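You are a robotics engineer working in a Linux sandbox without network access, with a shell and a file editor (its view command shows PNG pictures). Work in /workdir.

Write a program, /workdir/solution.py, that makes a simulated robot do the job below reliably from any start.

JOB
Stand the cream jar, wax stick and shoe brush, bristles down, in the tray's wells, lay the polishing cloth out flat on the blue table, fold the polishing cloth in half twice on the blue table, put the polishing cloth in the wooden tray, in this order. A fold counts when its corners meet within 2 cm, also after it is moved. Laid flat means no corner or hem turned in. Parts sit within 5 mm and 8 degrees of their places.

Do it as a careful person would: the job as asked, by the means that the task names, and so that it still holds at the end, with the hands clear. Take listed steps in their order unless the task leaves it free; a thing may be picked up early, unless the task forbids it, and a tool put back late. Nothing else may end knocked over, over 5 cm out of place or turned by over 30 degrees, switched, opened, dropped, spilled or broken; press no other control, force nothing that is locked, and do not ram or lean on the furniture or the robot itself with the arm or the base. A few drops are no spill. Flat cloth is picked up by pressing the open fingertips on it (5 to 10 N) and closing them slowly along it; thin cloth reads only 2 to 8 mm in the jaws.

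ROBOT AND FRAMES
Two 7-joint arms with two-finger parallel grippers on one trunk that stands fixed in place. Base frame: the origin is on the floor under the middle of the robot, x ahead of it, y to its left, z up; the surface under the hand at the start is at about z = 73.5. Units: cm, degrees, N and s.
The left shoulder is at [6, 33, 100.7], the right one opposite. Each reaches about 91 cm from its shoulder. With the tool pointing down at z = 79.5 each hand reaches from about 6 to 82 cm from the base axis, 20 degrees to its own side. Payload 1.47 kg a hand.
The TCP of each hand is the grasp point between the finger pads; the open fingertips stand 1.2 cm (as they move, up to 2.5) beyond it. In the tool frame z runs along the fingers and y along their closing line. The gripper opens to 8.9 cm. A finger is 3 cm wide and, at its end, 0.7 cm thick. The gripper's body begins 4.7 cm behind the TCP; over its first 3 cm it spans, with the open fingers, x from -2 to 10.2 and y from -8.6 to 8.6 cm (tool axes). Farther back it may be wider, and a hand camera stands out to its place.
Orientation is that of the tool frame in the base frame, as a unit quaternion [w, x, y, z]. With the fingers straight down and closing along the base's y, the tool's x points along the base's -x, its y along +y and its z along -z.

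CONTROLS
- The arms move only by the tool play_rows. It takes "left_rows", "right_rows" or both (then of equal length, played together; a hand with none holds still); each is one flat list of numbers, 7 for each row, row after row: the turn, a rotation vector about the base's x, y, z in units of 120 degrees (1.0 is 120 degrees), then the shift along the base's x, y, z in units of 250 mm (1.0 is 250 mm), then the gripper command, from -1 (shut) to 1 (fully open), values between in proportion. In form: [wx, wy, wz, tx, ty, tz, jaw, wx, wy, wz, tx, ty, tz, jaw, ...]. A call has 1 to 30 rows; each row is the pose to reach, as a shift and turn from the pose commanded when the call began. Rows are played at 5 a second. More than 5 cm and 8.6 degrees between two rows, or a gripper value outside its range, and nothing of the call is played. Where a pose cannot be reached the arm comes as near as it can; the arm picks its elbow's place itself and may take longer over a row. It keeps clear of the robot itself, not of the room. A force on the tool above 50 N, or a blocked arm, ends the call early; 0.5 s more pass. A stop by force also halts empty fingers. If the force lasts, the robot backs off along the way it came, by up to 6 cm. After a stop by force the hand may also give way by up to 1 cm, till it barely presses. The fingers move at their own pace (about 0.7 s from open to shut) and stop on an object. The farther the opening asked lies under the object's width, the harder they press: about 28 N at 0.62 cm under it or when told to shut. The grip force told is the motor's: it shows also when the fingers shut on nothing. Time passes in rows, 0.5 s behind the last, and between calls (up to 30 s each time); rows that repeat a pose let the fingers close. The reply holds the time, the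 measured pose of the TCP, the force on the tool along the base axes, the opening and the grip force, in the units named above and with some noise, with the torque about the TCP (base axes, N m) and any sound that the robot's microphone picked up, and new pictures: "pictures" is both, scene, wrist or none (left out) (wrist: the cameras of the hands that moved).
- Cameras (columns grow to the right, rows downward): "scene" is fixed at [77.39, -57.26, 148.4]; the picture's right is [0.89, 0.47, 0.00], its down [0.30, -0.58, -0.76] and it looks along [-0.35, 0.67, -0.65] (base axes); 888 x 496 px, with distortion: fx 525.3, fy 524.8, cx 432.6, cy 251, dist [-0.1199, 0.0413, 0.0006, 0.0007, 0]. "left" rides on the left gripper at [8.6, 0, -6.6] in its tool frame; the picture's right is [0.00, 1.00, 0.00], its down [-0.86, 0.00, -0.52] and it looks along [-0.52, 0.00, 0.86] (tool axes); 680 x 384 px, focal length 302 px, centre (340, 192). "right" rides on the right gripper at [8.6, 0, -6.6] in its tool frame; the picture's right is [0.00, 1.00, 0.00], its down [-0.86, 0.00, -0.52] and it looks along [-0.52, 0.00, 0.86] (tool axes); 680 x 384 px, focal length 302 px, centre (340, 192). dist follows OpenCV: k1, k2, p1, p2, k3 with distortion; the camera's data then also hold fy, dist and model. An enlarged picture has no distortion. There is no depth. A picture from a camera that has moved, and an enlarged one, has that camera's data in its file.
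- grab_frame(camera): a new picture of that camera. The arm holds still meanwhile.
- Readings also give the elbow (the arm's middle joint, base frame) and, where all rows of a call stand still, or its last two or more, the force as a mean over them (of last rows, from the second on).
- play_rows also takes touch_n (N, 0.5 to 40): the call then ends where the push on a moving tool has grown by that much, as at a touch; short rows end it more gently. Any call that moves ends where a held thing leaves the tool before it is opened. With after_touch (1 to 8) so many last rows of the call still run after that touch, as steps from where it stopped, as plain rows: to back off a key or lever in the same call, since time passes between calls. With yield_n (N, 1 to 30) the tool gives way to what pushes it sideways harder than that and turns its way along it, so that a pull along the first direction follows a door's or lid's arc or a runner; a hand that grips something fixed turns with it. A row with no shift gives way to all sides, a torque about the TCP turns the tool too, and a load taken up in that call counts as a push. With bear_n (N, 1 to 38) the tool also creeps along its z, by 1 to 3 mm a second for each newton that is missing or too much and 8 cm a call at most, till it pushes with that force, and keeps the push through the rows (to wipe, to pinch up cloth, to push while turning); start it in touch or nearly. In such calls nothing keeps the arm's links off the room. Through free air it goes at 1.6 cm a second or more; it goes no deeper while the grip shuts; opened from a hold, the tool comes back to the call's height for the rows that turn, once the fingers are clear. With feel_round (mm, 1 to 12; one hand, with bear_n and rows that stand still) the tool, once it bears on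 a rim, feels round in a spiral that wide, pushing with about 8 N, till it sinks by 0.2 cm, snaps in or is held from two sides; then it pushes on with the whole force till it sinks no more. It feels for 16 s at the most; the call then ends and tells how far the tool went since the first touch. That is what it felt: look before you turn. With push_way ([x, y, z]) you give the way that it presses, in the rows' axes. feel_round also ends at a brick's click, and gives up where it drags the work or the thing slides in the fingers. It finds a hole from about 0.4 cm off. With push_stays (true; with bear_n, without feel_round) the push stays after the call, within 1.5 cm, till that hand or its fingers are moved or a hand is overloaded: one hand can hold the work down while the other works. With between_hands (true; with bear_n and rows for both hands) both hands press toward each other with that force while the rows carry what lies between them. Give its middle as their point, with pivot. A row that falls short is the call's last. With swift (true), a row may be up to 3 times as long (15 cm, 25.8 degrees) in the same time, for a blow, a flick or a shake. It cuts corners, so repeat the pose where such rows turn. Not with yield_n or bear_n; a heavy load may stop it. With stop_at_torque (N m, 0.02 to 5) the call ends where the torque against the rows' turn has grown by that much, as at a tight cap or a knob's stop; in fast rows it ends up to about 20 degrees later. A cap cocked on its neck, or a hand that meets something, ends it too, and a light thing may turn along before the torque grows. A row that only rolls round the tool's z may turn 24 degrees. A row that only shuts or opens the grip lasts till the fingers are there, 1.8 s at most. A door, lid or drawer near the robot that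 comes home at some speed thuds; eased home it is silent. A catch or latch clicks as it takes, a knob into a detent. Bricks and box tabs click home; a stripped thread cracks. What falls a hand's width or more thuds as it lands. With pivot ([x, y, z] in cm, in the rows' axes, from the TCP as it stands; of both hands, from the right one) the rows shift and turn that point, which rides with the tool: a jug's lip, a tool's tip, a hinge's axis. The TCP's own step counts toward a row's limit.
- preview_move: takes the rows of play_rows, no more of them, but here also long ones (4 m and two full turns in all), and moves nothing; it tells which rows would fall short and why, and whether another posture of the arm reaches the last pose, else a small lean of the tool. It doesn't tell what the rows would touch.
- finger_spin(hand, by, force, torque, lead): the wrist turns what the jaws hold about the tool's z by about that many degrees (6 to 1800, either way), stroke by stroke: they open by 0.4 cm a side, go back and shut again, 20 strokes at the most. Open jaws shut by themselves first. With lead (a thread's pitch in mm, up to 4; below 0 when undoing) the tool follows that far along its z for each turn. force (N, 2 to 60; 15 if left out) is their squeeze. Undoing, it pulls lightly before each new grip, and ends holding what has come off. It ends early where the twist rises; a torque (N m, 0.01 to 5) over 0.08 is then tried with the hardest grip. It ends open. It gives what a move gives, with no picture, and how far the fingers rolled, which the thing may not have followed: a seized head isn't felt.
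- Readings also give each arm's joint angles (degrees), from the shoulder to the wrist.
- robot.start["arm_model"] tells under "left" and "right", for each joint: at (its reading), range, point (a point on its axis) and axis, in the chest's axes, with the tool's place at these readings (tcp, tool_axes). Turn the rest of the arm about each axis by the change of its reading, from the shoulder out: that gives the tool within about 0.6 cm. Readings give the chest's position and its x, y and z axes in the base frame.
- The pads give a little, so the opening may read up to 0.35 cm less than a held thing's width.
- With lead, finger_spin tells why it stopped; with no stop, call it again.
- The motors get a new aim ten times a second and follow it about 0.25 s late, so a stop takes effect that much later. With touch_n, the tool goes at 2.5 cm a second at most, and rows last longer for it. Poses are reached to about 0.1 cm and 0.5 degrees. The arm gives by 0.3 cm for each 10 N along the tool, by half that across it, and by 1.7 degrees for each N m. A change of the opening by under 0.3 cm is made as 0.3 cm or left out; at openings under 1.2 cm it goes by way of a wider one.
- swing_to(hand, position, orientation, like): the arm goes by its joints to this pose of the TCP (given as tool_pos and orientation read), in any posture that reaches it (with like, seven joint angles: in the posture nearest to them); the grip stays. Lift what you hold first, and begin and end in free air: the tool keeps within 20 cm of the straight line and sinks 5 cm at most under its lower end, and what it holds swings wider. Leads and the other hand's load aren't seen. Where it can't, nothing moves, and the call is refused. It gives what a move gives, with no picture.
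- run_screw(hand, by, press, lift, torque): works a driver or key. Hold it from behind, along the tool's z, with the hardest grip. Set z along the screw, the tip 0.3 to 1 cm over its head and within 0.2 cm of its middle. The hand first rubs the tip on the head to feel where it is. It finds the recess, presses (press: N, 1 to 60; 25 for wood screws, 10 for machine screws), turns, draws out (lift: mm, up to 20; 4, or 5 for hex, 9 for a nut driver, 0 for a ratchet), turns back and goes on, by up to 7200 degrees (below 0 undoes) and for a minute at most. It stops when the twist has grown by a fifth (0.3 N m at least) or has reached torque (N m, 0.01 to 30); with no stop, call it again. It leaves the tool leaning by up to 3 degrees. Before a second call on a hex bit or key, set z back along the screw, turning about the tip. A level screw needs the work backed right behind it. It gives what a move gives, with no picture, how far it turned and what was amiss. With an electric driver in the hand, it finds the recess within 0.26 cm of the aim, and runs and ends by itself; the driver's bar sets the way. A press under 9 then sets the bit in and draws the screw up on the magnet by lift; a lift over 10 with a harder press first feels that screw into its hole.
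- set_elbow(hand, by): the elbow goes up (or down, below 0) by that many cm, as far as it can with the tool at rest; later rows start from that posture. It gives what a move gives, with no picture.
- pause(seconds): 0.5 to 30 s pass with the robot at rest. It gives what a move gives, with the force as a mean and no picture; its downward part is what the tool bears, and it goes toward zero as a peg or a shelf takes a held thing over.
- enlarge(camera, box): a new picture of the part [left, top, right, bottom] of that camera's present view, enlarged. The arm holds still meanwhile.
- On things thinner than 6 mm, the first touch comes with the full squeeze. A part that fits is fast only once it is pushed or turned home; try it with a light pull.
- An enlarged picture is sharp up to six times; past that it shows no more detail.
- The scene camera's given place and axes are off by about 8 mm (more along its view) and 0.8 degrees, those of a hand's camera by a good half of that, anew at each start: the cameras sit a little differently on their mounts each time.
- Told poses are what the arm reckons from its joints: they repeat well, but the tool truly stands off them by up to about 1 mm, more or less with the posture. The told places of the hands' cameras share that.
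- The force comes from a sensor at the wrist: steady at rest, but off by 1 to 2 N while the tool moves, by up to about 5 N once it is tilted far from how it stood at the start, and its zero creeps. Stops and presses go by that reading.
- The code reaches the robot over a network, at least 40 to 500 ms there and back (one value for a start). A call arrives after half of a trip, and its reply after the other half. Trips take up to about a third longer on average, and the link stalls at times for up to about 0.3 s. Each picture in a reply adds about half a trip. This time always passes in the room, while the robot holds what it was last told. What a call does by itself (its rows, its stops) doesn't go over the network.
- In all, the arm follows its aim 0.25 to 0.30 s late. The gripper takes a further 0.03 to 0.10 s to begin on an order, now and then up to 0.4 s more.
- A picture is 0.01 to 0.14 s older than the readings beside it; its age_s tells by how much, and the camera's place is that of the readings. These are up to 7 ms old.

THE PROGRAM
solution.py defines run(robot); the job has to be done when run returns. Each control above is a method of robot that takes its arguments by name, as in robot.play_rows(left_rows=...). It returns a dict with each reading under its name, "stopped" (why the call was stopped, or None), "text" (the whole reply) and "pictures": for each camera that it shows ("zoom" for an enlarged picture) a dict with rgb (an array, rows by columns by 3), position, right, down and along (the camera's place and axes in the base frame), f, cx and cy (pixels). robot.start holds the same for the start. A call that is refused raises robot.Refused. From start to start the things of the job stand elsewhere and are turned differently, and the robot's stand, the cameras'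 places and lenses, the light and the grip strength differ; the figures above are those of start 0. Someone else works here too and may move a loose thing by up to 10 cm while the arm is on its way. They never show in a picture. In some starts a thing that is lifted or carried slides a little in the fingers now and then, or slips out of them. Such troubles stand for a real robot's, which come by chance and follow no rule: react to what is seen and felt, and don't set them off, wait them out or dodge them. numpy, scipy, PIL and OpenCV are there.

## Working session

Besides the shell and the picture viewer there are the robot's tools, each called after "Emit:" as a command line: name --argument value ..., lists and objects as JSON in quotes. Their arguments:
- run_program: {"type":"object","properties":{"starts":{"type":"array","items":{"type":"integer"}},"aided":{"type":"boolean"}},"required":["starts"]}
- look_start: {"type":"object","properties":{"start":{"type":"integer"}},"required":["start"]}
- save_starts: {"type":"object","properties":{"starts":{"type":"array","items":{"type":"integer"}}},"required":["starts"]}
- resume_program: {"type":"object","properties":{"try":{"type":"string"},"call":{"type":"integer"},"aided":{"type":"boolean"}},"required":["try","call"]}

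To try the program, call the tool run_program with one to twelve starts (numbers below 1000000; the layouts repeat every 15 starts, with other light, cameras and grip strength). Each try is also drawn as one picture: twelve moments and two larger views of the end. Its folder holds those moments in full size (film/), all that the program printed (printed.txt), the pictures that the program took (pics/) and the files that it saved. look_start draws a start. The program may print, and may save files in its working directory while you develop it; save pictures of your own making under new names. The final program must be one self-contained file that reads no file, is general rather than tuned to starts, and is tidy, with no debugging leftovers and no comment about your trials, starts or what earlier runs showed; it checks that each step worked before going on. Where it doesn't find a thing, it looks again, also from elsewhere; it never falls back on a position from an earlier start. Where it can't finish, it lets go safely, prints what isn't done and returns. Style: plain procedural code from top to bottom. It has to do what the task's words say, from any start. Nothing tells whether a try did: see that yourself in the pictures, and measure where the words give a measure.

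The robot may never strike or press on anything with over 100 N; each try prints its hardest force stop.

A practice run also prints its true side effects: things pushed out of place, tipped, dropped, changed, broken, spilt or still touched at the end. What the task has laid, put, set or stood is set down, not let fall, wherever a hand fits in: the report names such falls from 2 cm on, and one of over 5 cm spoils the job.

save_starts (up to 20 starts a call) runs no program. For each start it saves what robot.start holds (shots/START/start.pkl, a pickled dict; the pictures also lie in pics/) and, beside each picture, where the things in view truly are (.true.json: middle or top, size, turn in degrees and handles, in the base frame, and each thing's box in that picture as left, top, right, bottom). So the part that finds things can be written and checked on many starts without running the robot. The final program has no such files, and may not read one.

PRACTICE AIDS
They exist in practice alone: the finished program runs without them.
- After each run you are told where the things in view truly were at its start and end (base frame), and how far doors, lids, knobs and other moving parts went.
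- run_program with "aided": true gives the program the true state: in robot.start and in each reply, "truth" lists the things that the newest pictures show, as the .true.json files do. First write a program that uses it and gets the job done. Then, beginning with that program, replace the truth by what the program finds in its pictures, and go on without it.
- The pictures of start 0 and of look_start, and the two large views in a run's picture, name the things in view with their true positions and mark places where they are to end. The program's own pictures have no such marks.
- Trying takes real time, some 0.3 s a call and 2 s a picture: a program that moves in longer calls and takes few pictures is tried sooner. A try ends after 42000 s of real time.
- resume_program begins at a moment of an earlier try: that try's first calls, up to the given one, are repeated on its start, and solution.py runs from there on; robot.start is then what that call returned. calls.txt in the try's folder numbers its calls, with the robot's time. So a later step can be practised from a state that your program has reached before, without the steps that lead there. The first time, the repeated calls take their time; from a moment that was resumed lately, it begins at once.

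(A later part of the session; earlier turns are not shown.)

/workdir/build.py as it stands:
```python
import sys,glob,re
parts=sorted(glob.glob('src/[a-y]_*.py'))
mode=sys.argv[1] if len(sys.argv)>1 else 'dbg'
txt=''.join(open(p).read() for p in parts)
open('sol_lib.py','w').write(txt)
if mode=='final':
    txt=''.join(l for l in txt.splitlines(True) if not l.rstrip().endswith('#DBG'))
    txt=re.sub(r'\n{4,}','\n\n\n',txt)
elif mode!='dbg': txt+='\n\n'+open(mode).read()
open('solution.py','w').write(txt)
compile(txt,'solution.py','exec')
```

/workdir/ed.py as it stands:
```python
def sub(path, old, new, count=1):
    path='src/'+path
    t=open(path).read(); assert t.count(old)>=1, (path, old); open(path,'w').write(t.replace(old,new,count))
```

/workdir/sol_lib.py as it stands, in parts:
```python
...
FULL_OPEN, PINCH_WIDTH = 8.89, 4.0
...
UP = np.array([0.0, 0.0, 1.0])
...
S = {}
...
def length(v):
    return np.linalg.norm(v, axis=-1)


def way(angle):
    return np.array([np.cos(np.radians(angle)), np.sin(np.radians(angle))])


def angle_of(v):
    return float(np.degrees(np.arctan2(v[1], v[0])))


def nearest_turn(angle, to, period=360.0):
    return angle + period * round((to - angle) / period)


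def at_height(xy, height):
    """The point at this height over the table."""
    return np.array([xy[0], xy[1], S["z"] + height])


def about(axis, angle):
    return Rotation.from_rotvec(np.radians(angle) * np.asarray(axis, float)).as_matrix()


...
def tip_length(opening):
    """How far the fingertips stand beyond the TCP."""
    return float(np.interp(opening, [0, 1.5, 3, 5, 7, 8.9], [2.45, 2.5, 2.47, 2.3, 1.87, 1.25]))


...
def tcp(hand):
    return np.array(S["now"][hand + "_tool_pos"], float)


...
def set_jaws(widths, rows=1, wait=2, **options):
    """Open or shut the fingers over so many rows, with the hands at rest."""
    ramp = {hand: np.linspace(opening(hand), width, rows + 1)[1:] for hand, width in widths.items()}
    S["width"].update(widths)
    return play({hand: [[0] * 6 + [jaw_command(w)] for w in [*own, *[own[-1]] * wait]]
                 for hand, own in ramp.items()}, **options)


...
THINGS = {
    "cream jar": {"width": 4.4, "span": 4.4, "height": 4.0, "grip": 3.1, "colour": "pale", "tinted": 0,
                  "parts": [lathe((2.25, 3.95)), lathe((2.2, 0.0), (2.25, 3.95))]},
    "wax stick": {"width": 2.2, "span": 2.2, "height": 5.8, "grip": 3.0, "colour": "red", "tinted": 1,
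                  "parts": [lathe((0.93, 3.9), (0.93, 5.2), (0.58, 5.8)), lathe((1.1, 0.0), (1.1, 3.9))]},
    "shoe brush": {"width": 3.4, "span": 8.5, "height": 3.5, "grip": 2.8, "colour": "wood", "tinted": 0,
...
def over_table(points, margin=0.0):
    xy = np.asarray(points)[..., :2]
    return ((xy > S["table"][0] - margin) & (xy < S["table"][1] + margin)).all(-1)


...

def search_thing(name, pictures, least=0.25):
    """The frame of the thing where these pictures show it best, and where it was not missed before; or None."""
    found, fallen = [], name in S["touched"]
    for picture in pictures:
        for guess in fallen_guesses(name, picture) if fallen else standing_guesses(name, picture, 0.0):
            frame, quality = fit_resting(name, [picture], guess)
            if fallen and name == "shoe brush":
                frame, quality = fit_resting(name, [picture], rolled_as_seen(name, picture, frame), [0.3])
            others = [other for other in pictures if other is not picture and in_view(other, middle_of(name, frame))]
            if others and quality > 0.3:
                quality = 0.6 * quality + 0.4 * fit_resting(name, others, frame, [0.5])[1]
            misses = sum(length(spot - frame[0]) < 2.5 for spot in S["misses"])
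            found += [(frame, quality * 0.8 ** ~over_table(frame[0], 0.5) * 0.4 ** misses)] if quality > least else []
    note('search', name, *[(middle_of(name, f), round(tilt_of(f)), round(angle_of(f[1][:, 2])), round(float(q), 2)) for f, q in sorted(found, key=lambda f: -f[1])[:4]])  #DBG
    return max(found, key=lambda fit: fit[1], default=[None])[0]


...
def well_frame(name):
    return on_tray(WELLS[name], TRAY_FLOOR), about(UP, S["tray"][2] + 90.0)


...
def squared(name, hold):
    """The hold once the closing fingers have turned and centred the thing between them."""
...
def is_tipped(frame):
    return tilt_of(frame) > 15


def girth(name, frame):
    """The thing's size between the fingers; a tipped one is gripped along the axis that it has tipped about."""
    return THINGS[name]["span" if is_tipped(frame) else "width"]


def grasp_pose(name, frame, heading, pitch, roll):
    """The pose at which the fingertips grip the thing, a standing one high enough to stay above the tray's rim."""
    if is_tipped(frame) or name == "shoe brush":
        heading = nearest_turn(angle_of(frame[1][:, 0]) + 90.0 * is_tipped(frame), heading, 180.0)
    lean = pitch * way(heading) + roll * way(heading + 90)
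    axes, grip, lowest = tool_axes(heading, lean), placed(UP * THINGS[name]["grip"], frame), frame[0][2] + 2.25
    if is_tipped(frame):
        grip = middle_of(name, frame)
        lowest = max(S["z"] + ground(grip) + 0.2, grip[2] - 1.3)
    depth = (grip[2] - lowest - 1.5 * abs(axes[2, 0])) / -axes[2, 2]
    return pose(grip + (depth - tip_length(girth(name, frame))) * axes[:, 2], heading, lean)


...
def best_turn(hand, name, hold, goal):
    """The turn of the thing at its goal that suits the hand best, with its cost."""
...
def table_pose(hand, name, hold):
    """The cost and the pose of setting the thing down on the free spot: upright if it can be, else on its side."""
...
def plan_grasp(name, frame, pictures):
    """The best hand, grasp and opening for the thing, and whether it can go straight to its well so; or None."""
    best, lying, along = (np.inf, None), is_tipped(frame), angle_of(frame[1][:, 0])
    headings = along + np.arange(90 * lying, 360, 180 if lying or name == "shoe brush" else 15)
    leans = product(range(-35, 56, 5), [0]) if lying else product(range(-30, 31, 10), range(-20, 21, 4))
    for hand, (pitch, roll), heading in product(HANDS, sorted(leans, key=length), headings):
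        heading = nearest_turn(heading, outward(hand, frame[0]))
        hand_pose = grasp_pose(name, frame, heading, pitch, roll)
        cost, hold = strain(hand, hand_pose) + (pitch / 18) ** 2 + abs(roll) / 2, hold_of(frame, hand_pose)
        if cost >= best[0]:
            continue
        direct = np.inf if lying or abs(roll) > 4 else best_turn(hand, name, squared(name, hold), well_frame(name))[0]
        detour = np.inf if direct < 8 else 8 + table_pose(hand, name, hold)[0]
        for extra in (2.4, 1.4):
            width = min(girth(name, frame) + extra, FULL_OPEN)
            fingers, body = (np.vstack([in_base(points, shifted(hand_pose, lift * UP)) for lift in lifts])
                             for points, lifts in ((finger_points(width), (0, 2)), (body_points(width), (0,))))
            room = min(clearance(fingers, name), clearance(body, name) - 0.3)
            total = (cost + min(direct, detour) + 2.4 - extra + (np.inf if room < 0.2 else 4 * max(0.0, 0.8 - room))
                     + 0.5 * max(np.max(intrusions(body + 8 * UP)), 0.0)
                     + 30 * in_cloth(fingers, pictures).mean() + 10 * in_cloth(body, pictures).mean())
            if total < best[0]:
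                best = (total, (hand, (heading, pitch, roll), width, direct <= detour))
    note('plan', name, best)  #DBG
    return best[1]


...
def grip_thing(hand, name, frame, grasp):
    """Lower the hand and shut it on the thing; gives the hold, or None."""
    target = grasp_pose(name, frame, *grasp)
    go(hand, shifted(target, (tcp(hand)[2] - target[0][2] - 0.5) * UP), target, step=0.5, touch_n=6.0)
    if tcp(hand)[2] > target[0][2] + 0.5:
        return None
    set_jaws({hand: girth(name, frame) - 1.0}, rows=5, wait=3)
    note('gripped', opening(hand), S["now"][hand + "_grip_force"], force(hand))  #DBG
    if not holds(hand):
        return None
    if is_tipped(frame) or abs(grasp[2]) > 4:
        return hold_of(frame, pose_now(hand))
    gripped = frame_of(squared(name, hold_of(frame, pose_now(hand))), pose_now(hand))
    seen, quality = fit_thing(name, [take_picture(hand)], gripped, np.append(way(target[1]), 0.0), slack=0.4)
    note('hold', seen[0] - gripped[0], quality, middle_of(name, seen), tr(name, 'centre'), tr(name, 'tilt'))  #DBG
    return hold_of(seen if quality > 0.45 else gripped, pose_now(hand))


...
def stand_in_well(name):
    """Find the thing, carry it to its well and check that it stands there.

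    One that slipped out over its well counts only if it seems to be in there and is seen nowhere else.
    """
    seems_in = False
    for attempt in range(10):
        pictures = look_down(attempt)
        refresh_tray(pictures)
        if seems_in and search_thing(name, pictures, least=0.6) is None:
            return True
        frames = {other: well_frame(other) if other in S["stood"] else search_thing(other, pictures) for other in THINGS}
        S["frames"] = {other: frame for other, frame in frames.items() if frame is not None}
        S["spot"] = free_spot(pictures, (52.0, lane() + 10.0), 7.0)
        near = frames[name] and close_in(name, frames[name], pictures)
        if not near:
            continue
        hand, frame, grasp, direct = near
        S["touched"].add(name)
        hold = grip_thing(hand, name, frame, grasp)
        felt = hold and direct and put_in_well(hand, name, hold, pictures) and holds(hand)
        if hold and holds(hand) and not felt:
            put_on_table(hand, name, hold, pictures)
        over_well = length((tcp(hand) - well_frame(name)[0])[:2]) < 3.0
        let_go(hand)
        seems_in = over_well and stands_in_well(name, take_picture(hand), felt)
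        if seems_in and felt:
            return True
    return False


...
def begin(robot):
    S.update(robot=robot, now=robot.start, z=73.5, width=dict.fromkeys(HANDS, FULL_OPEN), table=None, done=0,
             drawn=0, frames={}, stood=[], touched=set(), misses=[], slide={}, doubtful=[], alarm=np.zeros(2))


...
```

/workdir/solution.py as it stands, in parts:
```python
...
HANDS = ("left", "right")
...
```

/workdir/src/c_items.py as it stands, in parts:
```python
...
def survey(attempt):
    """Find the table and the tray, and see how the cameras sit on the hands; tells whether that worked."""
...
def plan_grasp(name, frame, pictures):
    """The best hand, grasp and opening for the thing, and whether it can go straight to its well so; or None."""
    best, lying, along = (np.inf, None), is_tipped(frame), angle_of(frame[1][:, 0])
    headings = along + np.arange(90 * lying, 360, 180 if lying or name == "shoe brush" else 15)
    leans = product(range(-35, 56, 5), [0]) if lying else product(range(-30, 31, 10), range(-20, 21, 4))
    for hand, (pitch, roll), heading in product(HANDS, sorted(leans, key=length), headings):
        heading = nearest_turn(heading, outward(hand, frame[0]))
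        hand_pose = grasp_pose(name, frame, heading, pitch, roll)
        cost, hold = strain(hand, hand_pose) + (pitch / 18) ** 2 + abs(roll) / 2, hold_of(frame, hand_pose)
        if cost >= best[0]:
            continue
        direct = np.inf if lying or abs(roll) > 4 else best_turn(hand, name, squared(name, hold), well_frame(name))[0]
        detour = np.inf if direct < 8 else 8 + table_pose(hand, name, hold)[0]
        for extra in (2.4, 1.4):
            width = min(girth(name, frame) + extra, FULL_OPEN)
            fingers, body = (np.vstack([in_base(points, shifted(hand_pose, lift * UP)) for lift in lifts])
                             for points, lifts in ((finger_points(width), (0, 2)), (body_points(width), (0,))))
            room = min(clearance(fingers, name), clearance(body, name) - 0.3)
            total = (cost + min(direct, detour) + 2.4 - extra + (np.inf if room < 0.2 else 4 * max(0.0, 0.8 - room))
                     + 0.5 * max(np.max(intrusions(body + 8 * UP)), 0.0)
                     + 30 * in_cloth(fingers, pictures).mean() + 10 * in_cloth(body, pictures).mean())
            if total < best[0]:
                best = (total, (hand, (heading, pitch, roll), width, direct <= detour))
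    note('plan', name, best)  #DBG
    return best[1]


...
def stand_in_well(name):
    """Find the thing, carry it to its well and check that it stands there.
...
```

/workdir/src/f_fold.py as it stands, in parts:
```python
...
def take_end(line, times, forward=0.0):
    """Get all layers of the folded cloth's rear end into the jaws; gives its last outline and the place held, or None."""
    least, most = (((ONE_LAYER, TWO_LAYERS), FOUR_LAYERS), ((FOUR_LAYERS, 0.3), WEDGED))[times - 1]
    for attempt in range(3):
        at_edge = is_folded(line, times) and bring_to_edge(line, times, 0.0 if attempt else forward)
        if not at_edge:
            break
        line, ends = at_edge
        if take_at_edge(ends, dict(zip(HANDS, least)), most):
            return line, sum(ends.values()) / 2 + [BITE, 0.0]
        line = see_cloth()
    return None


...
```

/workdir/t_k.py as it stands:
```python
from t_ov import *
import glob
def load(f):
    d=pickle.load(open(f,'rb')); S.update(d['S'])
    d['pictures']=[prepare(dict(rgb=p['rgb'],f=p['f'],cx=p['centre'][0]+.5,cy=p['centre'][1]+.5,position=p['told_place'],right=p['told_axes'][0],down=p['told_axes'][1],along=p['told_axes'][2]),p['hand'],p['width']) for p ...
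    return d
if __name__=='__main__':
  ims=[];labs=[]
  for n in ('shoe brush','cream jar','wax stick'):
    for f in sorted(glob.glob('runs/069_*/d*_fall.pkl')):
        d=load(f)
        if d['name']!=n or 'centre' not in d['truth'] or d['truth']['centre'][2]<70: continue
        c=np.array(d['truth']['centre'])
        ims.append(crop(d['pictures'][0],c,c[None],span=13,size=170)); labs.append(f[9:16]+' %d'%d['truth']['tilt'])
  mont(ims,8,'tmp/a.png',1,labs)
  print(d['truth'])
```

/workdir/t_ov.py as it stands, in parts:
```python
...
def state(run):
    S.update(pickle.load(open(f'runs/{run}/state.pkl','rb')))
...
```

View /workdir/tmp/a.png

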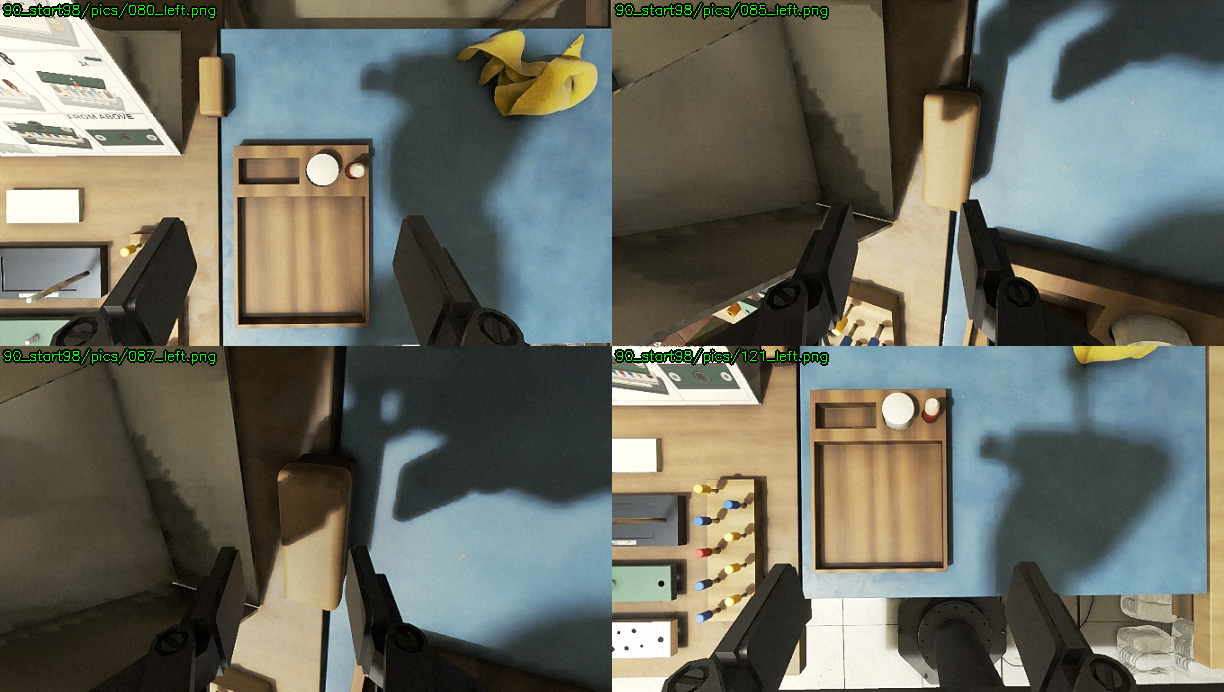

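```bash
cd /workdir && python3 - <<'E'
from ed import sub
sub('c_items.py','''def girth(name, frame):
    """The thing's size between the fingers; a tipped one is gripped along the axis that it has tipped about."""
    return THINGS[name]["span" if is_tipped(frame) else "width"]


def grasp_pose(name, frame, heading, pitch, roll):
    """The pose at which the fingertips grip the thing, a standing one high enough to stay above the tray's rim."""
    if is_tipped(frame) or name == "shoe brush":
        heading = nearest_turn(angle_of(frame[1][:, 0]) + 90.0 * is_tipped(frame), heading, 180.0)
''','''def girth(name, frame, heading):
    """The thing's size between the fingers of a hand with this heading."""
    return THINGS[name]["span" if abs(way(heading + 90.0) @ frame[1][:2, 0]) > 0.7 else "width"]


def is_plain(name, frame, heading, roll):
    """Whether this grasp takes the standing thing squarely by its sides."""
    return not is_tipped(frame) and abs(roll) <= 4 and girth(name, frame, heading) == THINGS[name]["width"]


def grasp_pose(name, frame, heading, pitch, roll):
    """The pose at which the fingertips grip the thing, a standing one high enough to stay above the tray's rim."""
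    if is_tipped(frame) or name == "shoe brush":
        heading = nearest_turn(angle_of(frame[1][:, 0]), heading, 90.0)
''')
sub('c_items.py','tip_length(girth(name, frame))) * axes','tip_length(girth(name, frame, heading))) * axes')
sub('c_items.py','''    """The best hand, grasp and opening for the thing, and whether it can go straight to its well so; or None."""
''','''    """The best hand, grasp and opening for the thing, and whether it can go straight to its well so; or None.

    A tipped thing is gripped along the axis that it has tipped about.
    """
''')
sub('c_items.py','180 if lying or name == "shoe brush" else 15)','180 if lying else 90 if name == "shoe brush" else 15)')
sub('c_items.py','''        direct = np.inf if lying or abs(roll) > 4 else best_turn(hand, name, squared(name, hold), well_frame(name))[0]
        detour = np.inf if direct < 8 else 8 + table_pose(hand, name, hold)[0]
        for extra in (2.4, 1.4):
            width = min(girth(name, frame) + extra, FULL_OPEN)
''','''        plain, size = is_plain(name, frame, heading, roll), girth(name, frame, heading)
        direct = best_turn(hand, name, squared(name, hold), well_frame(name))[0] if plain else np.inf
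        detour = np.inf if direct < 8 else 8 + table_pose(hand, name, hold)[0]
        for width in np.minimum(size + np.array([2.4, 1.4]), FULL_OPEN):
''')
sub('c_items.py','''total = (cost + min(direct, detour) + 2.4 - extra + (np.inf if room < 0.2 else 4 * max(0.0, 0.8 - room))
''','''total = (cost + min(direct, detour) + size + 2.4 - width
                     + (np.inf if room < 0.2 else 4 * max(0.0, 0.8 - room))
''')
sub('c_items.py','''    set_jaws({hand: girth(name, frame) - 1.0}, rows=5, wait=3)''','''    set_jaws({hand: girth(name, frame, target[1]) / way(grasp[2])[0] - 1.0}, rows=5, wait=3)''')
sub('c_items.py','''    if is_tipped(frame) or abs(grasp[2]) > 4:
''','''    if not is_plain(name, frame, target[1], grasp[2]):
''')
sub('c_items.py','''        S["touched"].add(name)
''','')
sub('c_items.py','''        over_well = length(''','''        S["carried"][name] = np.linspace(frame[0], tcp(hand), 20)[:, :2]
        over_well = length(''')
sub('c_items.py','for attempt in range(10):\n        pictures = look_down','for attempt in range(16):\n        pictures = look_down')
sub('y_main.py','touched=set()','carried={}')
sub('b_vision.py','''    """The frame of the thing where these pictures show it best, and where it was not missed before; or None."""
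    found, fallen = [], name in S["touched"]
''','''    """The frame of the thing where these pictures show it best and where it is likely to be; or None."""
    found, fallen = [], name in S["carried"]
''')
sub('b_vision.py','''            misses = sum(length(spot - frame[0]) < 2.5 for spot in S["misses"])
            found += [(frame, quality * 0.8 ** ~over_table(frame[0], 0.5) * 0.4 ** misses)] if quality > least else []
''','''            found += [(frame, quality * likelihood(name, frame[0]))] if quality > least else []
''')
sub('b_vision.py','''def search_thing(''','''def likelihood(name, foot):
    """A weight that is lower off the table, where a close look has missed, and away from where the thing was carried."""
    misses = sum(length(spot - foot) < 2.5 for spot in S["misses"])
    astray = name in S["carried"] and length(S["carried"][name] - foot[:2]).min() > 8.0
    return 0.8 ** ~over_table(foot, 0.5) * 0.4 ** misses * 0.7 ** astray


def search_thing(''')
E
grep -n "girth(\|touched\"" src/*.py | cut -c1-150; python3 build.py; cat > t_pl.py <<'E'
from t_k import *
S.update(pickle.load(open('runs/087_start83/state.pkl','rb')))
S['frames']={n:well_frame(n) for n in ('cream jar','wax stick')}; S['spot']=np.array([52.,-1.])
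import sol_lib
for y in (30,33,34,35.2,36):
  for yaw in (0,15,32,-30,60,90):
    fr=(at_height((74.2,y),0),about(UP,yaw)); t=time.time()
    p=plan_grasp('shoe brush',fr,[]); print(y,yaw,p and (p[0],np.round(p[1]),round(p[2],1),bool(p[3])),round(time.time()-t,1))
E
python3 t_pl.py
```

```text
src/c_items.py:149:def girth(name, frame, heading):
src/c_items.py:156:    return not is_tipped(frame) and abs(roll) <= 4 and girth(name, frame, heading) == THINGS[name]["width"]
src/c_items.py:169:    return pose(grip + (depth - tip_length(girth(name, frame, heading))) * axes[:, 2], heading, lean)
src/c_items.py:215:        plain, size = is_plain(name, frame, heading, roll), girth(name, frame, heading)
src/c_items.py:287:    set_jaws({hand: girth(name, frame, target[1]) / way(grasp[2])[0] - 1.0}, rows=5, wait=3)
   plan shoe brush (np.float64(0.499999999994289), ('left', (np.float64(0.0), 0, 0), np.float64(5.8), np.True_))
30 0 ('left', array([0., 0., 0.]), np.float64(5.8), True) 0.1
   plan shoe brush (np.float64(0.5500179200929027), ('left', (np.float64(15.000000000000002), 10, 0), np.float64(5.8), np.True_))
30 15 ('left', array([15., 10.,  0.]), np.float64(5.8), True) 0.1
   plan shoe brush (np.float64(2.1207850875237098), ('left', (np.float64(-148.0), -10, 0), np.float64(5.8), np.True_))
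30 32 ('left', array([-148.,  -10.,    0.]), np.float64(5.8), True) 0.2
   plan shoe brush (np.float64(1.1868510267729864), ('left', (np.float64(-29.999999999999996), 0, 0), np.float64(5.8), np.True_))
30 -30 ('left', array([-30.,   0.,   0.]), np.float64(5.8), True) 0.1
   plan shoe brush (np.float64(0.6992512600696026), ('left', (np.float64(-120.0), 0, 0), np.float64(5.8), np.True_))
30 60 ('left', array([-120.,    0.,    0.]), np.float64(5.8), True) 0.1
   plan shoe brush (np.float64(0.0), ('left', (np.float64(-90.0), 0, 0), np.float64(5.8), np.True_))
30 90 ('left', array([-90.,   0.,   0.]), np.float64(5.8), True) 0.1
   plan shoe brush (np.float64(10.320784741947062), ('left', (np.float64(-90.0), -10, 0), np.float64(8.89), np.False_))
33 0 ('left', array([-90., -10.,   0.]), np.float64(8.9), False) 1.4
   plan shoe brush (np.float64(10.320784741947062), ('left', (np.float64(-75.0), -10, 0), np.float64(8.89), np.False_))
33 15 ('left', array([-75., -10.,   0.]), np.float64(8.9), False) 1.5
   plan shoe brush (np.float64(15.840722556521298), ('left', (np.float64(-148.0), -30, -4), np.float64(4.8), np.False_))
33 32 ('left', array([-148.,  -30.,   -4.]), np.float64(4.8), False) 2.1
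   plan shoe brush (np.float64(12.676148051876227), ('left', (np.float64(-120.0), -20, 0), np.float64(8.89), np.False_))
33 -30 ('left', array([-120.,  -20.,    0.]), np.float64(8.9), False) 2.1
   plan shoe brush (np.float64(2.005030396386034), ('left', (np.float64(-120.0), -10, 0), np.float64(5.8), np.True_))
33 60 ('left', array([-120.,  -10.,    0.]), np.float64(5.8), True) 0.3
   plan shoe brush (np.float64(0.30864197530864157), ('left', (np.float64(-90.0), -10, 0), np.float64(5.8), np.True_))
33 90 ('left', array([-90., -10.,   0.]), np.float64(5.8), True) 0.2
   plan shoe brush (np.float64(11.24671066787299), ('left', (np.float64(-90.0), -20, 0), np.float64(8.89), np.False_))
34 0 ('left', array([-90., -20.,   0.]), np.float64(8.9), False) 1.6
   plan shoe brush (np.float64(12.497784991737738), ('left', (np.float64(-75.0), -20, 0), np.float64(8.89), np.False_))
34 15 ('left', array([-75., -20.,   0.]), np.float64(8.9), False) 1.7
   plan shoe brush (np.float64(18.78363420840956), ('left', (np.float64(-58.0), -20, 12), np.float64(8.89), np.False_))
34 32 ('left', array([-58., -20.,  12.]), np.float64(8.9), False) 2.4
   plan shoe brush (np.float64(14.569710357921846), ('left', (np.float64(-120.0), -30, 0), np.float64(8.89), np.False_))
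34 -30 ('left', array([-120.,  -30.,    0.]), np.float64(8.9), False) 2.2
   plan shoe brush (np.float64(4.970778772853968), ('left', (np.float64(-120.0), -20, 0), np.float64(5.8), np.True_))
34 60 ('left', array([-120.,  -20.,    0.]), np.float64(5.8), True) 1.0
   plan shoe brush (np.float64(3.8586561595173245), ('left', (np.float64(-90.0), -20, 0), np.float64(5.8), np.True_))
34 90 ('left', array([-90., -20.,   0.]), np.float64(5.8), True) 0.6
   plan shoe brush (np.float64(12.316333158731036), ('left', (np.float64(-90.0), -20, 0), np.float64(8.89), np.False_))
35.2 0 ('left', array([-90., -20.,   0.]), np.float64(8.9), False) 1.7
   plan shoe brush (np.float64(14.627320180602677), ('left', (np.float64(-75.0), -20, 0), np.float64(8.89), np.False_))
35.2 15 ('left', array([-75., -20.,   0.]), np.float64(8.9), False) 1.8
   plan shoe brush (inf, None)
35.2 32 None 2.3
   plan shoe brush (inf, None)
35.2 -30 None 2.2
   plan shoe brush (np.float64(13.981915673678408), ('left', (np.float64(-120.0), -30, 0), np.float64(5.8), np.False_))
35.2 60 ('left', array([-120.,  -30.,    0.]), np.float64(5.8), False) 2.2
   plan shoe brush (np.float64(3.8586561595173245), ('left', (np.float64(-90.0), -20, 0), np.float64(5.8), np.True_))
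35.2 90 ('left', array([-90., -20.,   0.]), np.float64(5.8), True) 0.7
   plan shoe brush (np.float64(12.789920544416198), ('left', (np.float64(-90.0), -30, 0), np.float64(8.89), np.False_))
36 0 ('left', array([-90., -30.,   0.]), np.float64(8.9), False) 1.9
   plan shoe brush (np.float64(24.941732296332294), ('left', (np.float64(-75.0), -30, 20), np.float64(8.89), np.False_))
36 15 ('left', array([-75., -30.,  20.]), np.float64(8.9), False) 1.8
   plan shoe brush (inf, None)
36 32 None 2.3
   plan shoe brush (inf, None)
36 -30 None 2.2
   plan shoe brush (inf, None)
36 60 None 2.2
   plan shoe brush (np.float64(10.779920544416196), ('left', (np.float64(-90.0), -30, 0), np.float64(5.8), np.False_))
36 90 ('left', array([-90., -30.,   0.]), np.float64(5.8), False) 1.3
```

```bash
cd /workdir && python3 - <<'E'
from ed import sub
sub('c_items.py','''        heading = nearest_turn(angle_of(frame[1][:, 0]), heading, 90.0)
''','''        heading = nearest_turn(angle_of(frame[1][:, 0]) + 90.0, heading, 180.0 if is_tipped(frame) else 90.0)
''')
sub('c_items.py','''        if cost >= best[0]:
            continue
        plain, size = is_plain(name, frame, heading, roll), girth(name, frame, heading)
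''','''        plain, size = is_plain(name, frame, heading, roll), girth(name, frame, heading)
        if cost >= best[0] or roll and size > FULL_OPEN - 1.4:
            continue
''')
E
awk '$2>125 && $2<134' runs/090_start98/calls.txt | cut -c1-60; grep survey runs/090_start98/log.txt
cat > x1.py <<'E'
def run(robot):
    begin(robot)
    S['calls'] = 0
    survey(0)
    S['stood'] = ['cream jar', 'wax stick']
    print(stand_in_well('shoe brush'))
E
python3 build.py x1.py
```

```text
57 125.7 s play_rows
58 126.1 s grab_frame
59 131.3 s play_rows
60 133.3 s swing_to
61 133.6 s grab_frame
[46/28 #18] survey [51.98 20.02 -0.06] 0.94 {'left': array([ 0.31,  0.46, -0.62, -0.04, -0.44, -0.55]), 'right': array([ 0.02,  0.39,  0.37, -0.29, -0.01,  0.17])} [ 34.2 -31.8  84.2  32.6] {'left': array([-0.01,  0.02]), 'right': array([0.01, 0.03])}
```

Emit:
resume_program --try "090_start98" --call 58 --aided true

```text
start 98: the program ran to its end; ended at 295 s after 69 calls; force stops 0; side effects: none; picture: runs/091_start98/film.png
truly, at the start (base frame, cm): shoe brush middle [74.1, 33.0, 75.2], turned 0.0 degrees; cream jar middle [76.7, 25.4, 75.5], turned 70.0 degrees; wax stick middle [67.9, -3.2, 76.4], turned -76.0 degrees; polishing cloth middle [75.5, -14.8, 75.8], its own corners [[79.1, -4.2, 73.8], [73.7, -15.1, 73.6], [82.7, -23.8, 74.2], [74.1, -9.1, 75.7]], 17% lying open; blue table top [59.0, 0.5, 73.5], turned 0.0 degrees; wooden tray top [48.5, 20.0, 74.1], turned -90.0 degrees; top plate middle [37.2, 59.5, 75.8], turned -90.0 degrees; guide plate middle [29.0, 59.5, 75.3], turned -90.0 degrees; medium punch middle [33.2, 44.0, 76.5], turned -90.0 degrees; die base middle [46.5, 59.5, 78.6], turned -90.0 degrees; medium punch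 middle [37.6, 44.0, 76.5], turned -90.0 degrees; large punch middle [42.0, 44.0, 76.5], turned -90.0 degrees; small punch middle [35.4, 40.0, 76.5], turned -90.0 degrees; medium punch middle [46.4, 44.0, 76.5], turned -90.0 degrees; small punch middle [39.8, 40.0, 76.5], turned -90.0 degrees; small punch middle [44.2, 40.0, 76.5], turned -90.0 degrees
truly, at the end (base frame, cm): shoe brush middle [61.7, 24.8, 75.8], turned 90.0 degrees; cream jar middle [61.9, 17.0, 76.1], turned 54.0 degrees; wax stick middle [61.8, 12.2, 77.0], turned -165.0 degrees; polishing cloth middle [75.5, -14.8, 75.8], its own corners [[79.1, -4.2, 73.8], [73.7, -15.1, 73.6], [82.7, -23.8, 74.2], [74.1, -9.1, 75.7]], 17% lying open; blue table top [59.0, 0.5, 73.5], turned 0.0 degrees; wooden tray top [48.5, 20.0, 74.1], turned -90.0 degrees; wooden tray middle [52.0, 20.0, 74.8], turned -90.0 degrees; medium punch middle [48.6, 40.0, 76.5], turned -90.0 degrees; small punch middle [50.8, 44.0, 76.5], turned -90.0 degrees; small punch middle [44.2, 40.0, 76.5], turned -90.0 degrees; medium punch middle [46.4, 44.0, 76.5], turned -90.0 degrees; small punch middle [39.8, 40.0, 76.5], turned -90.0 degrees; punch rack middle [42.0, 42.0, 74.6], turned -90.0 degrees; large punch middle [42.0, 44.0, 76.5], turned -90.0 degrees; small punch middle [35.4, 40.0, 76.5], turned -90.0 degrees; medium punch middle [37.6, 44.0, 76.5], turned -90.0 degrees
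truly, parts that move: ninth strap end turns from 0 (shut) to 125 (open) degrees: 125 at the start, 125 to 125 on the way, 125 at the end; first strap end turns from 0 (shut) to 125 (open) degrees: 125 at the start, 125 to 125 on the way, 125 at the end; second strap end turns from 0 (shut) to 125 (open) degrees: 125 at the start, 125 to 125 on the way, 125 at the end; eighth strap end turns from 0 (shut) to 125 (open) degrees: 125 at the start, 125 to 125 on the way, 125 at the end; third strap end turns from 0 (shut) to 125 (open) degrees: 125 at the start, 125 to 125 on the way, 125 at the end; fourth strap end turns from 0 (shut) to 125 (open) degrees: 125 at the start, 125 to 125 on the way, 125 at the end; fifth strap end turns from 0 (shut) to 125 (open) degrees: 125 at the start, 125 to 125 on the way, 125 at the end; seventh strap end turns from 0 (shut) to 125 (open) degrees: 125 at the start, 125 to 125 on the way, 125 at the end
True
```

```bash
cd /workdir && sed 's/array//g; s/np.float64//g' runs/091_start98/log.txt | cut -c1-190 | tail -24
```

```text
[200/56 #28] gripped 8.49 27.1 [-0.4 -0.8  3.5]
[200/56 #28] carry at 7.8
[202/57 #29]    !! stopped in row 5 (left hand): the held thing left the tool; the commanded pose is now the measured one
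[210/62 #32] unwind right [2.4, -21.2, 23.1, 133.3, -8.0, 38.4, 31.3]
[212/65 #34] tray [51.99 19.99 -0.12] 0.88
[212/72 #34] search shoe brush (([74.15, 33.2 , 75.22]), 0, 0, 0.69) (([ 64.54, -34.86,  75.22]), 0, 0, 0.3) (([53.51, 12.59, 75.82]), 0, 0, 0.28) (([51.74, 12.59, 75.82]), 0, 0, 0.27)
[212/73 #34] plan shoe brush ((10.873117410221985), ('left', ((-89.15911206026533), -10, 0), (8.89), np.False_))
[212/73 #34] crowded 0.0
[228/84 #37] close shoe brush [74.13 33.28 75.22] 0.08 0.99 [74.1, 33.2, 75.2] 0.0
[231/87 #39] close shoe brush [74.15 33.31 75.22] -0.27 1.0 [74.1, 33.2, 75.2] 0.0
[236/90 #41] gripped 8.49 27.8 [ 0.  -0.2  0.6]
[236/90 #41] carry at 8.8
[255/107 #49] tray [51.95 20.06 -0.06] 0.86
[255/115 #49] search shoe brush (([52.02, -0.98, 75.22]), 0, 0, 0.84) (([62.1 , 19.51, 77.82]), 0, 0, 0.62) (([52.06, -0.94, 75.22]), 87, -90, 0.58) (([63.71, 17.61, 77.82]), 87, 0, 0.37)
[255/115 #49] plan shoe brush ((0.0), ('left', ((0.2297707134378839), 0, 0), (5.8), np.True_))
[255/115 #49] crowded 0.0
[270/124 #52] close shoe brush [52.14 -0.84 75.22] -0.29 1.0 [52.2, -0.9, 75.2] 0.0
[272/126 #54] close shoe brush [52.15 -0.82 75.22] -0.23 1.0 [52.2, -0.9, 75.2] 0.0
[277/129 #56] gripped 3.4 25.9 [0.3 0.1 0.1]
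[277/130 #57] hold [-0.02  0.    0.  ] 0.49 [52.13 -0.86 75.22] [52.2, -0.8, 75.3] 0
[277/130 #57] carry at 7.8
[284/137 #60] tray [51.93 20.03 -0.32] 0.73
[289/142 #62] lower [0. 0.] -0.0 [0.4 0.2 0.4] [-0.05, 0.07, 0.01] 3.4
[294/146 #65] in well shoe brush [-0.   0.2  0. ] 0.8 [61.7, 24.8, 75.8] 0
```

```bash
cd /workdir && python3 - <<'E'
from t_k import *
for f in sorted(glob.glob('runs/090*/d*_flat.pkl')):
    d=pickle.load(open(f,'rb')); T=np.array(d['truth'][0])
    print(f[9:22],d['truth'][1:],length(T-np.roll(T,1,0)).round(1),(T[:,2]-73.5).round(1))
E
cat v12.py | head -30; python3 v12.py 6 200 0 $(for s in 90 91 92 93 94 95 96 97 99 100 101; do echo 090_start$s:flat:0:2000; done)
```

```text
start100/d409 (0.98, 74.7) [29.1 29.  29.4 28.5] [0.1 0.7 0.1 0.1]
start101/d150 (0.99, 74.7) [29.1 29.1 29.3 28.5] [0.1 0.1 0.1 0.1]
start90/d246_ (0.97, 75.1) [28.  28.6 28.6 29.1] [0.2 1.3 0.1 0.2]
start91/d155_ (0.98, 74.7) [29.2 28.6 28.8 28.8] [0.1 0.8 0.1 0.1]
start92/d263_ (0.98, 74.3) [29.3 29.  28.8 29.4] [0.2 0.8 0.1 0.1]
start93/d164_ (0.99, 74.2) [29.  29.  29.7 29.4] [0.1 0.1 0.1 0.1]
start94/d204_ (0.98, 74.3) [29.4 28.9 29.6 29. ] [0.3 0.1 0.1 0.2]
start95/d119_ (0.99, 74.1) [29.2 29.1 29.3 29.2] [0.1 0.1 0.1 0.3]
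start95/d378_ (0.99, 74.3) [29.3 29.5 29.3 28.9] [0.1 0.4 0.1 0.1]
start96/d232_ (0.99, 74.6) [28.8 29.1 29.  29.3] [0.1 0.8 0.1 0.1]
start97/d160_ (0.99, 74.6) [28.9 29.  28.5 29. ] [0.7 0.2 0.1 0.3]
start99/d168_ (0.98, 74.2) [29.4 28.9 29.6 29.2] [0.1 0.1 0.1 0.2]
import sys,glob
from t_k import *
def ztop(d,k,size,span=None,h=0.4,c=None):
    line=d['line']; c=(line.min(0)+line.max(0))/2 if c is None else np.array(c); span=span or (np.ptp(line,axis=0).max()+3)
    g=map_points(c-span/2,c+span/2,span/size,h)[:size,:size][::-1,::-1]
    p=d['pictures'][k]
    if len(d.get('zooms',[]))==2: p=prepare(d['zooms'][k],p['hand'],8.89)
    im=sample(p['rgb'],project(p,g))[...,::-1]
    im=np.ascontiguousarray(np.clip(im*230/np.percentile(im,99),0,255).astype(np.uint8))
    if d.get('truth'):
        for q in d['truth'][0]: cv2.circle(im,(int((c[1]+span/2-q[1])/span*size),int((c[0]+span/2-q[0])/span*size)),2,(0,0,255),-1)
    return im
if __name__=='__main__':
    ims=[];labs=[]
    for a in sys.argv[4:]:
        run,tag,lo,hi=a.split(':')
        for f in sorted(glob.glob('runs/%s/d*_%s.pkl'%(run,tag)),key=lambda f:int(f.split('/d')[1].split('_')[0])):
            n=int(f.split('/d')[1].split('_')[0])
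            if int(lo)<=n<=int(hi):
                d=load(f)
                for k in map(int,sys.argv[3]):
                    ims.append(ztop(d,k,int(sys.argv[2]),h=1.0 if over_tray(d['line'].mean(0)) else 0.3)); labs.append(run[-2:]+' '+f.split('/d')[1][:-4])
    mont(ims,int(sys.argv[1]),'tmp/a.png',1,labs)
```

View /workdir/tmp/a.png

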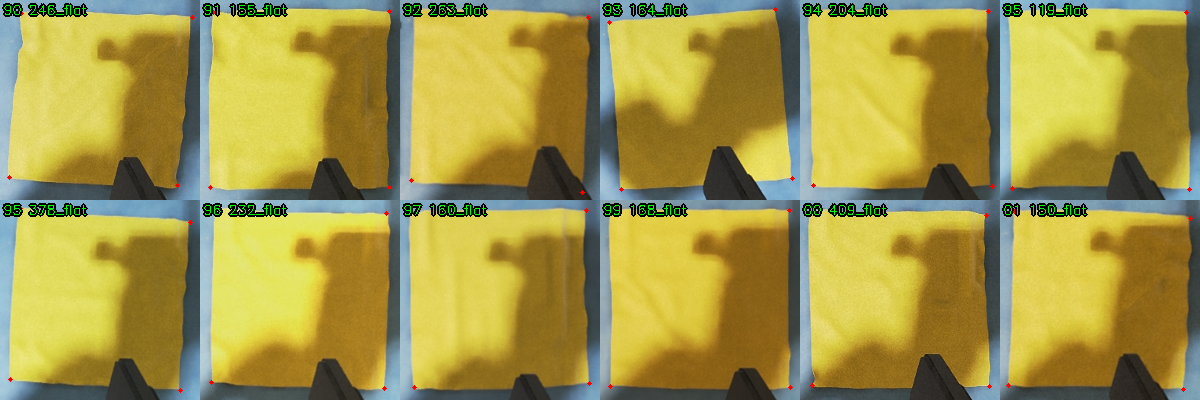

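```bash
cd /workdir && python3 - <<'E'
from ed import sub
sub('f_fold.py','dict(zip(HANDS, least)), most)','dict(zip(HANDS, np.array(least) - 0.02 * attempt)), most)')
E
python3 build.py final; wc solution.py; python3 - <<'E'
import ast,re,collections
s=open('/workdir/solution.py').read(); t=ast.parse(s)
names=collections.Counter(n.id for n in ast.walk(t) if isinstance(n,ast.Name) and isinstance(n.ctx,ast.Load))
top=set()
for n in t.body:
    if isinstance(n,ast.FunctionDef): top.add(n.name)
    elif isinstance(n,ast.Assign): top|={x.id for x in ast.walk(n) if isinstance(x,ast.Name) and isinstance(x.ctx,ast.Store)}
    elif isinstance(n,(ast.Import,ast.ImportFrom)): top|={a.asname or a.name for a in n.names}
print('unused top',[x for x in top if not names[x]])
import builtins
for f in [n for n in t.body if isinstance(n,ast.FunctionDef)]:
    st={x.id for x in ast.walk(f) if isinstance(x,ast.Name) and isinstance(x.ctx,ast.Store)}|{a.arg for a in ast.walk(f) if isinstance(a,ast.arg)}|{g.name for g in ast.walk(f) if isinstance(g,ast.FunctionDef) and g is not f}
    ld={x.id for x in ast.walk(f) if isinstance(x,ast.Name) and isinstance(x.ctx,ast.Load)}
    if st-ld-{'_'}: print(f.name,'unused',st-ld-{'_'})
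    if ld-st-top-set(dir(builtins)): print(f.name,'UNDEFINED',ld-st-top-set(dir(builtins)))
    if st&top-{'name'}: print(f.name,'shadows',st&top-{'name'})
print(collections.Counter(re.findall(r'S\["(\w+)"\]',s)))
print([ (i+1,len(l)) for i,l in enumerate(s.split('\n')) if len(l)>122])
print([l for l in s.split('\n') if re.search(r'DBG|truth|note\(|pickle|open\(|print|trial|earlier',l) and 'room_to_open' not in l and 'trial' not in l])
print(len(re.findall(r'[^\n]\n\n?def ',s)), re.findall(r'[^\n]{0,30}\n\n?def \w+',s)[:0], len(re.findall(r'\n\n\n\n',s)))
E
cat src/d_cloth.py | grep -v DBG
```

```text
 2010 12286 98458 solution.py
unused top []
lathe shadows {'z'}
heading_and_lean shadows {'z'}
tip_length shadows {'opening'}
spare_reach shadows {'z'}
body_points shadows {'z'}
axes_now shadows {'z'}
silhouette shadows {'run'}
ended_as_seen shadows {'z'}
cloth_outline shadows {'run'}
rub shadows {'z'}
runs_to shadows {'run'}
run UNDEFINED {'refusal'}
Counter({'z': 19, 'table': 16, 'now': 15, 'tray': 14, 'robot': 9, 'width': 9, 'mount': 8, 'edge': 7, 'done': 6, 'doubtful': 5, 'cast': 4, 'carried': 4, 'misses': 3, 'frames': 3, 'alarm': 3, 'slide': 3, 'spot': 2, 'drawn': 2, 'stood': 2})
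[(1080, 123), (1108, 125), (1562, 124), (1565, 127), (1750, 126)]
['        print("A call was refused:", refusal)', '        print("Not done:", step)']
10 [] 0


# ---------------------------------------------------------------- seeing the cloth

def tray_mask(picture):
    corners = rectangle((0, 0), np.array(TRAY_SIZE) + 1.0)
    return hull_mask(picture, np.vstack([on_tray(corners, 0.0), on_tray(corners, 6.5)]))


def cloth_outline(pictures, height=0.2):
    """The outline of the cloth on the table, anticlockwise, with a point every 0.2 cm; or None."""
    grid = map_points(S["table"][0] - 4, S["table"][1] + 4, 0.1, height)
    inside, seen = True, False
    for picture in pictures:
        pixels = project(picture, grid)
        shown = sample(picture["clear"], pixels) > 0.99
        plain = over_table(grid, -1.5) & (sample(tray_mask(picture), pixels) < 0.01)
        yellow = sample(colours(picture)["cloth"], pixels) + over_bay(grid, -0.8) * sample(picture["glaring"], pixels)
        cloth = np.where(plain, sample(picture["not blue"], pixels), yellow)
        inside = inside & (~shown | (cloth > 0.5))
        seen = seen | shown
    mask = cv2.morphologyEx((inside & seen).astype(np.uint8), cv2.MORPH_OPEN, np.ones((3, 3), np.uint8))
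    mask = cv2.morphologyEx(mask, cv2.MORPH_CLOSE, cv2.getStructuringElement(cv2.MORPH_ELLIPSE, (13, 13)))
    contours = cv2.findContours(mask, cv2.RETR_EXTERNAL, cv2.CHAIN_APPROX_NONE)[0]
    contour = max(contours, key=cv2.contourArea, default=None)
    if contour is None or cv2.contourArea(contour) < 3000:
        return None
    points = ndimage.gaussian_filter1d(grid[contour[:, 0, 1], contour[:, 0, 0], :2], 1.5, axis=0, mode="wrap")
    points = points if area(points) > 0 else points[::-1]
    run = np.append(0, np.cumsum(length(np.roll(points, -1, 0) - points)))
    return np.stack([np.interp(np.arange(0, run[-1], 0.2), run[:-1], own, period=run[-1]) for own in points.T], 1)


def cross(a, b):
    return a[..., 0] * b[..., 1] - a[..., 1] * b[..., 0]


def area(polygon):
    return cross(polygon, np.roll(polygon, -1, 0)).sum() / 2


def straight_run(points):
    """How far these outline points go on nearly straight, in cm."""
    for count in range(10, min(len(points), 170), 3):
        aside = cross(points[3:count] - points[3], unit(points[count] - points[3]))
        if np.abs(aside).max() > 0.15 + 0.008 * count:
            break
    return 0.2 * count


def outline_corners(line):
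    """The outline's jutting points, each with its tip, the ways of its two legs and how like a corner it is."""
    before, after = unit(np.roll(line, 10, 0) - line), unit(np.roll(line, -10, 0) - line)
    bend = 180 - np.degrees(np.arctan2(cross(after, before), (after * before).sum(1))) % 360
    corners = []
    for index in np.flatnonzero((bend == ndimage.maximum_filter1d(bend, 17, mode="wrap")) & (bend > 30)):
        ahead = np.roll(line, -index, 0)
        sides = ahead, np.roll(ahead[::-1], 1, 0)
        legs = [unit(side[12:18].mean(0) - side[3:9].mean(0)) for side in sides]
        angle = np.degrees(np.arctan2(cross(*legs), legs[0] @ legs[1])) % 360
        starts = [side[3:9].mean(0) for side in sides]
        tip = starts[0] + legs[0] * cross(starts[1] - starts[0], legs[1]) / max(cross(*legs), 0.2)
        runs = [straight_run(side) for side in sides]
        likeness = (np.exp(-((angle - 88) / 22) ** 2) * np.exp(-(length(tip - line[index]) / 0.7) ** 2)
                    * np.prod(np.clip(np.array(runs) / 8, 0, 1) ** 0.5))
        corners.append({"index": index, "tip": tip if length(tip - line[index]) < 1 else line[index], "legs": legs,
                        "angle": angle, "runs": runs, "likeness": likeness})
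    return corners


def box_of(line):
    """The corners of the least rectangle round an outline, anticlockwise."""
    corners = cv2.boxPoints(cv2.minAreaRect(line.astype(np.float32))).astype(float)
    return corners if area(corners) > 0 else corners[::-1]


def square_of(line):
    """The four points where the sides of a squarish outline would meet."""
    tips = []
    for corner in box_of(line):
        ahead = np.roll(line, -np.argmin(length(line - corner)), 0)
        (a, u), (b, v) = [(side[12:27].mean(0), unit(side[35:50].mean(0) - side[12:27].mean(0)))
                          for side in (ahead, ahead[::-1])]
        tips.append(a + u * cross(b - a, v) / max(cross(u, v), 0.2))
    return np.array(tips)


def is_flat(line, slack):
    """Whether this is the outline of the whole cloth with nothing turned in, give or take the slack."""
    if area(line) < (CLOTH_SIZE - 1.1 - slack / 2) ** 2:
        return False
    tips = square_of(line)
    sides, apart = length(tips - np.roll(tips, 1, 0)), cdist(outline(tips, 0.2)[0], line)
    return sides.min() > CLOTH_SIZE - 1.8 - slack and max(apart.min(0).max(), apart.min(1).max()) < 0.85 + slack


def stuck_corner(line):
    """The place where the cloth, otherwise flat, has the very tip of a corner tucked in; or None."""
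    if not is_flat(line, 2.0 if area(line) > (CLOTH_SIZE - 1.4) ** 2 else 1.0):
        return None
    gaps = cdist(square_of(line), line)
    worst = gaps[gaps.min(1).argmax()]
    return line[worst.argmin()] if worst.min() > 0.75 else None


def close_up(hand, line):
    """An enlarged picture of the cloth from this hand's camera."""
    picture = take_picture(hand)
    pixels = project(picture, np.c_[line, np.full(len(line), S["z"] + 0.5)])
    box = np.clip([pixels.min(0) - 12, pixels.max(0) + 12], 0, np.array(picture["clear"].shape[::-1]) - 1)
    reply = S["robot"].enlarge(camera=hand, box=box.astype(int).ravel().tolist())
    return prepare(reply["pictures"]["zoom"], hand, opening(hand))


def shows_inner_edge(picture, line, turn, depth):
    """Whether a hem or ruck runs over the folded cloth at this angle to its sides, so deep inside its outline."""
    cell, (a, b) = 0.05, box_of(line)[:2]
    spin = about(UP, angle_of(b - a) + turn)
    local = line @ spin[:2, :2]
    grid = map_points(local.min(0) - 0.5, local.max(0) + 0.5, cell, 0.6 + ground(line.mean(0)))
    inside = cv2.fillPoly(np.zeros(grid.shape[:2], np.uint8), [np.int32((local - grid[0, 0, :2])[:, ::-1] / cell)], 1)
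    deep = ndimage.minimum_filter(inside, (int(2 * depth / cell), 21)) > 0
    pixels = project(picture, grid @ spin.T)
    clear = ndimage.minimum_filter(sample(picture["clear"], pixels), 25) > 0.99
    level = np.log(sample(picture["rgb"][..., :2].sum(-1), pixels) + 20)
    sharp = np.abs(ndimage.gaussian_filter(level, (1.5, 5.0), order=(2, 0))) > 0.018
    return cell ** 2 * np.sum(deep & clear & sharp) > 0.05
```

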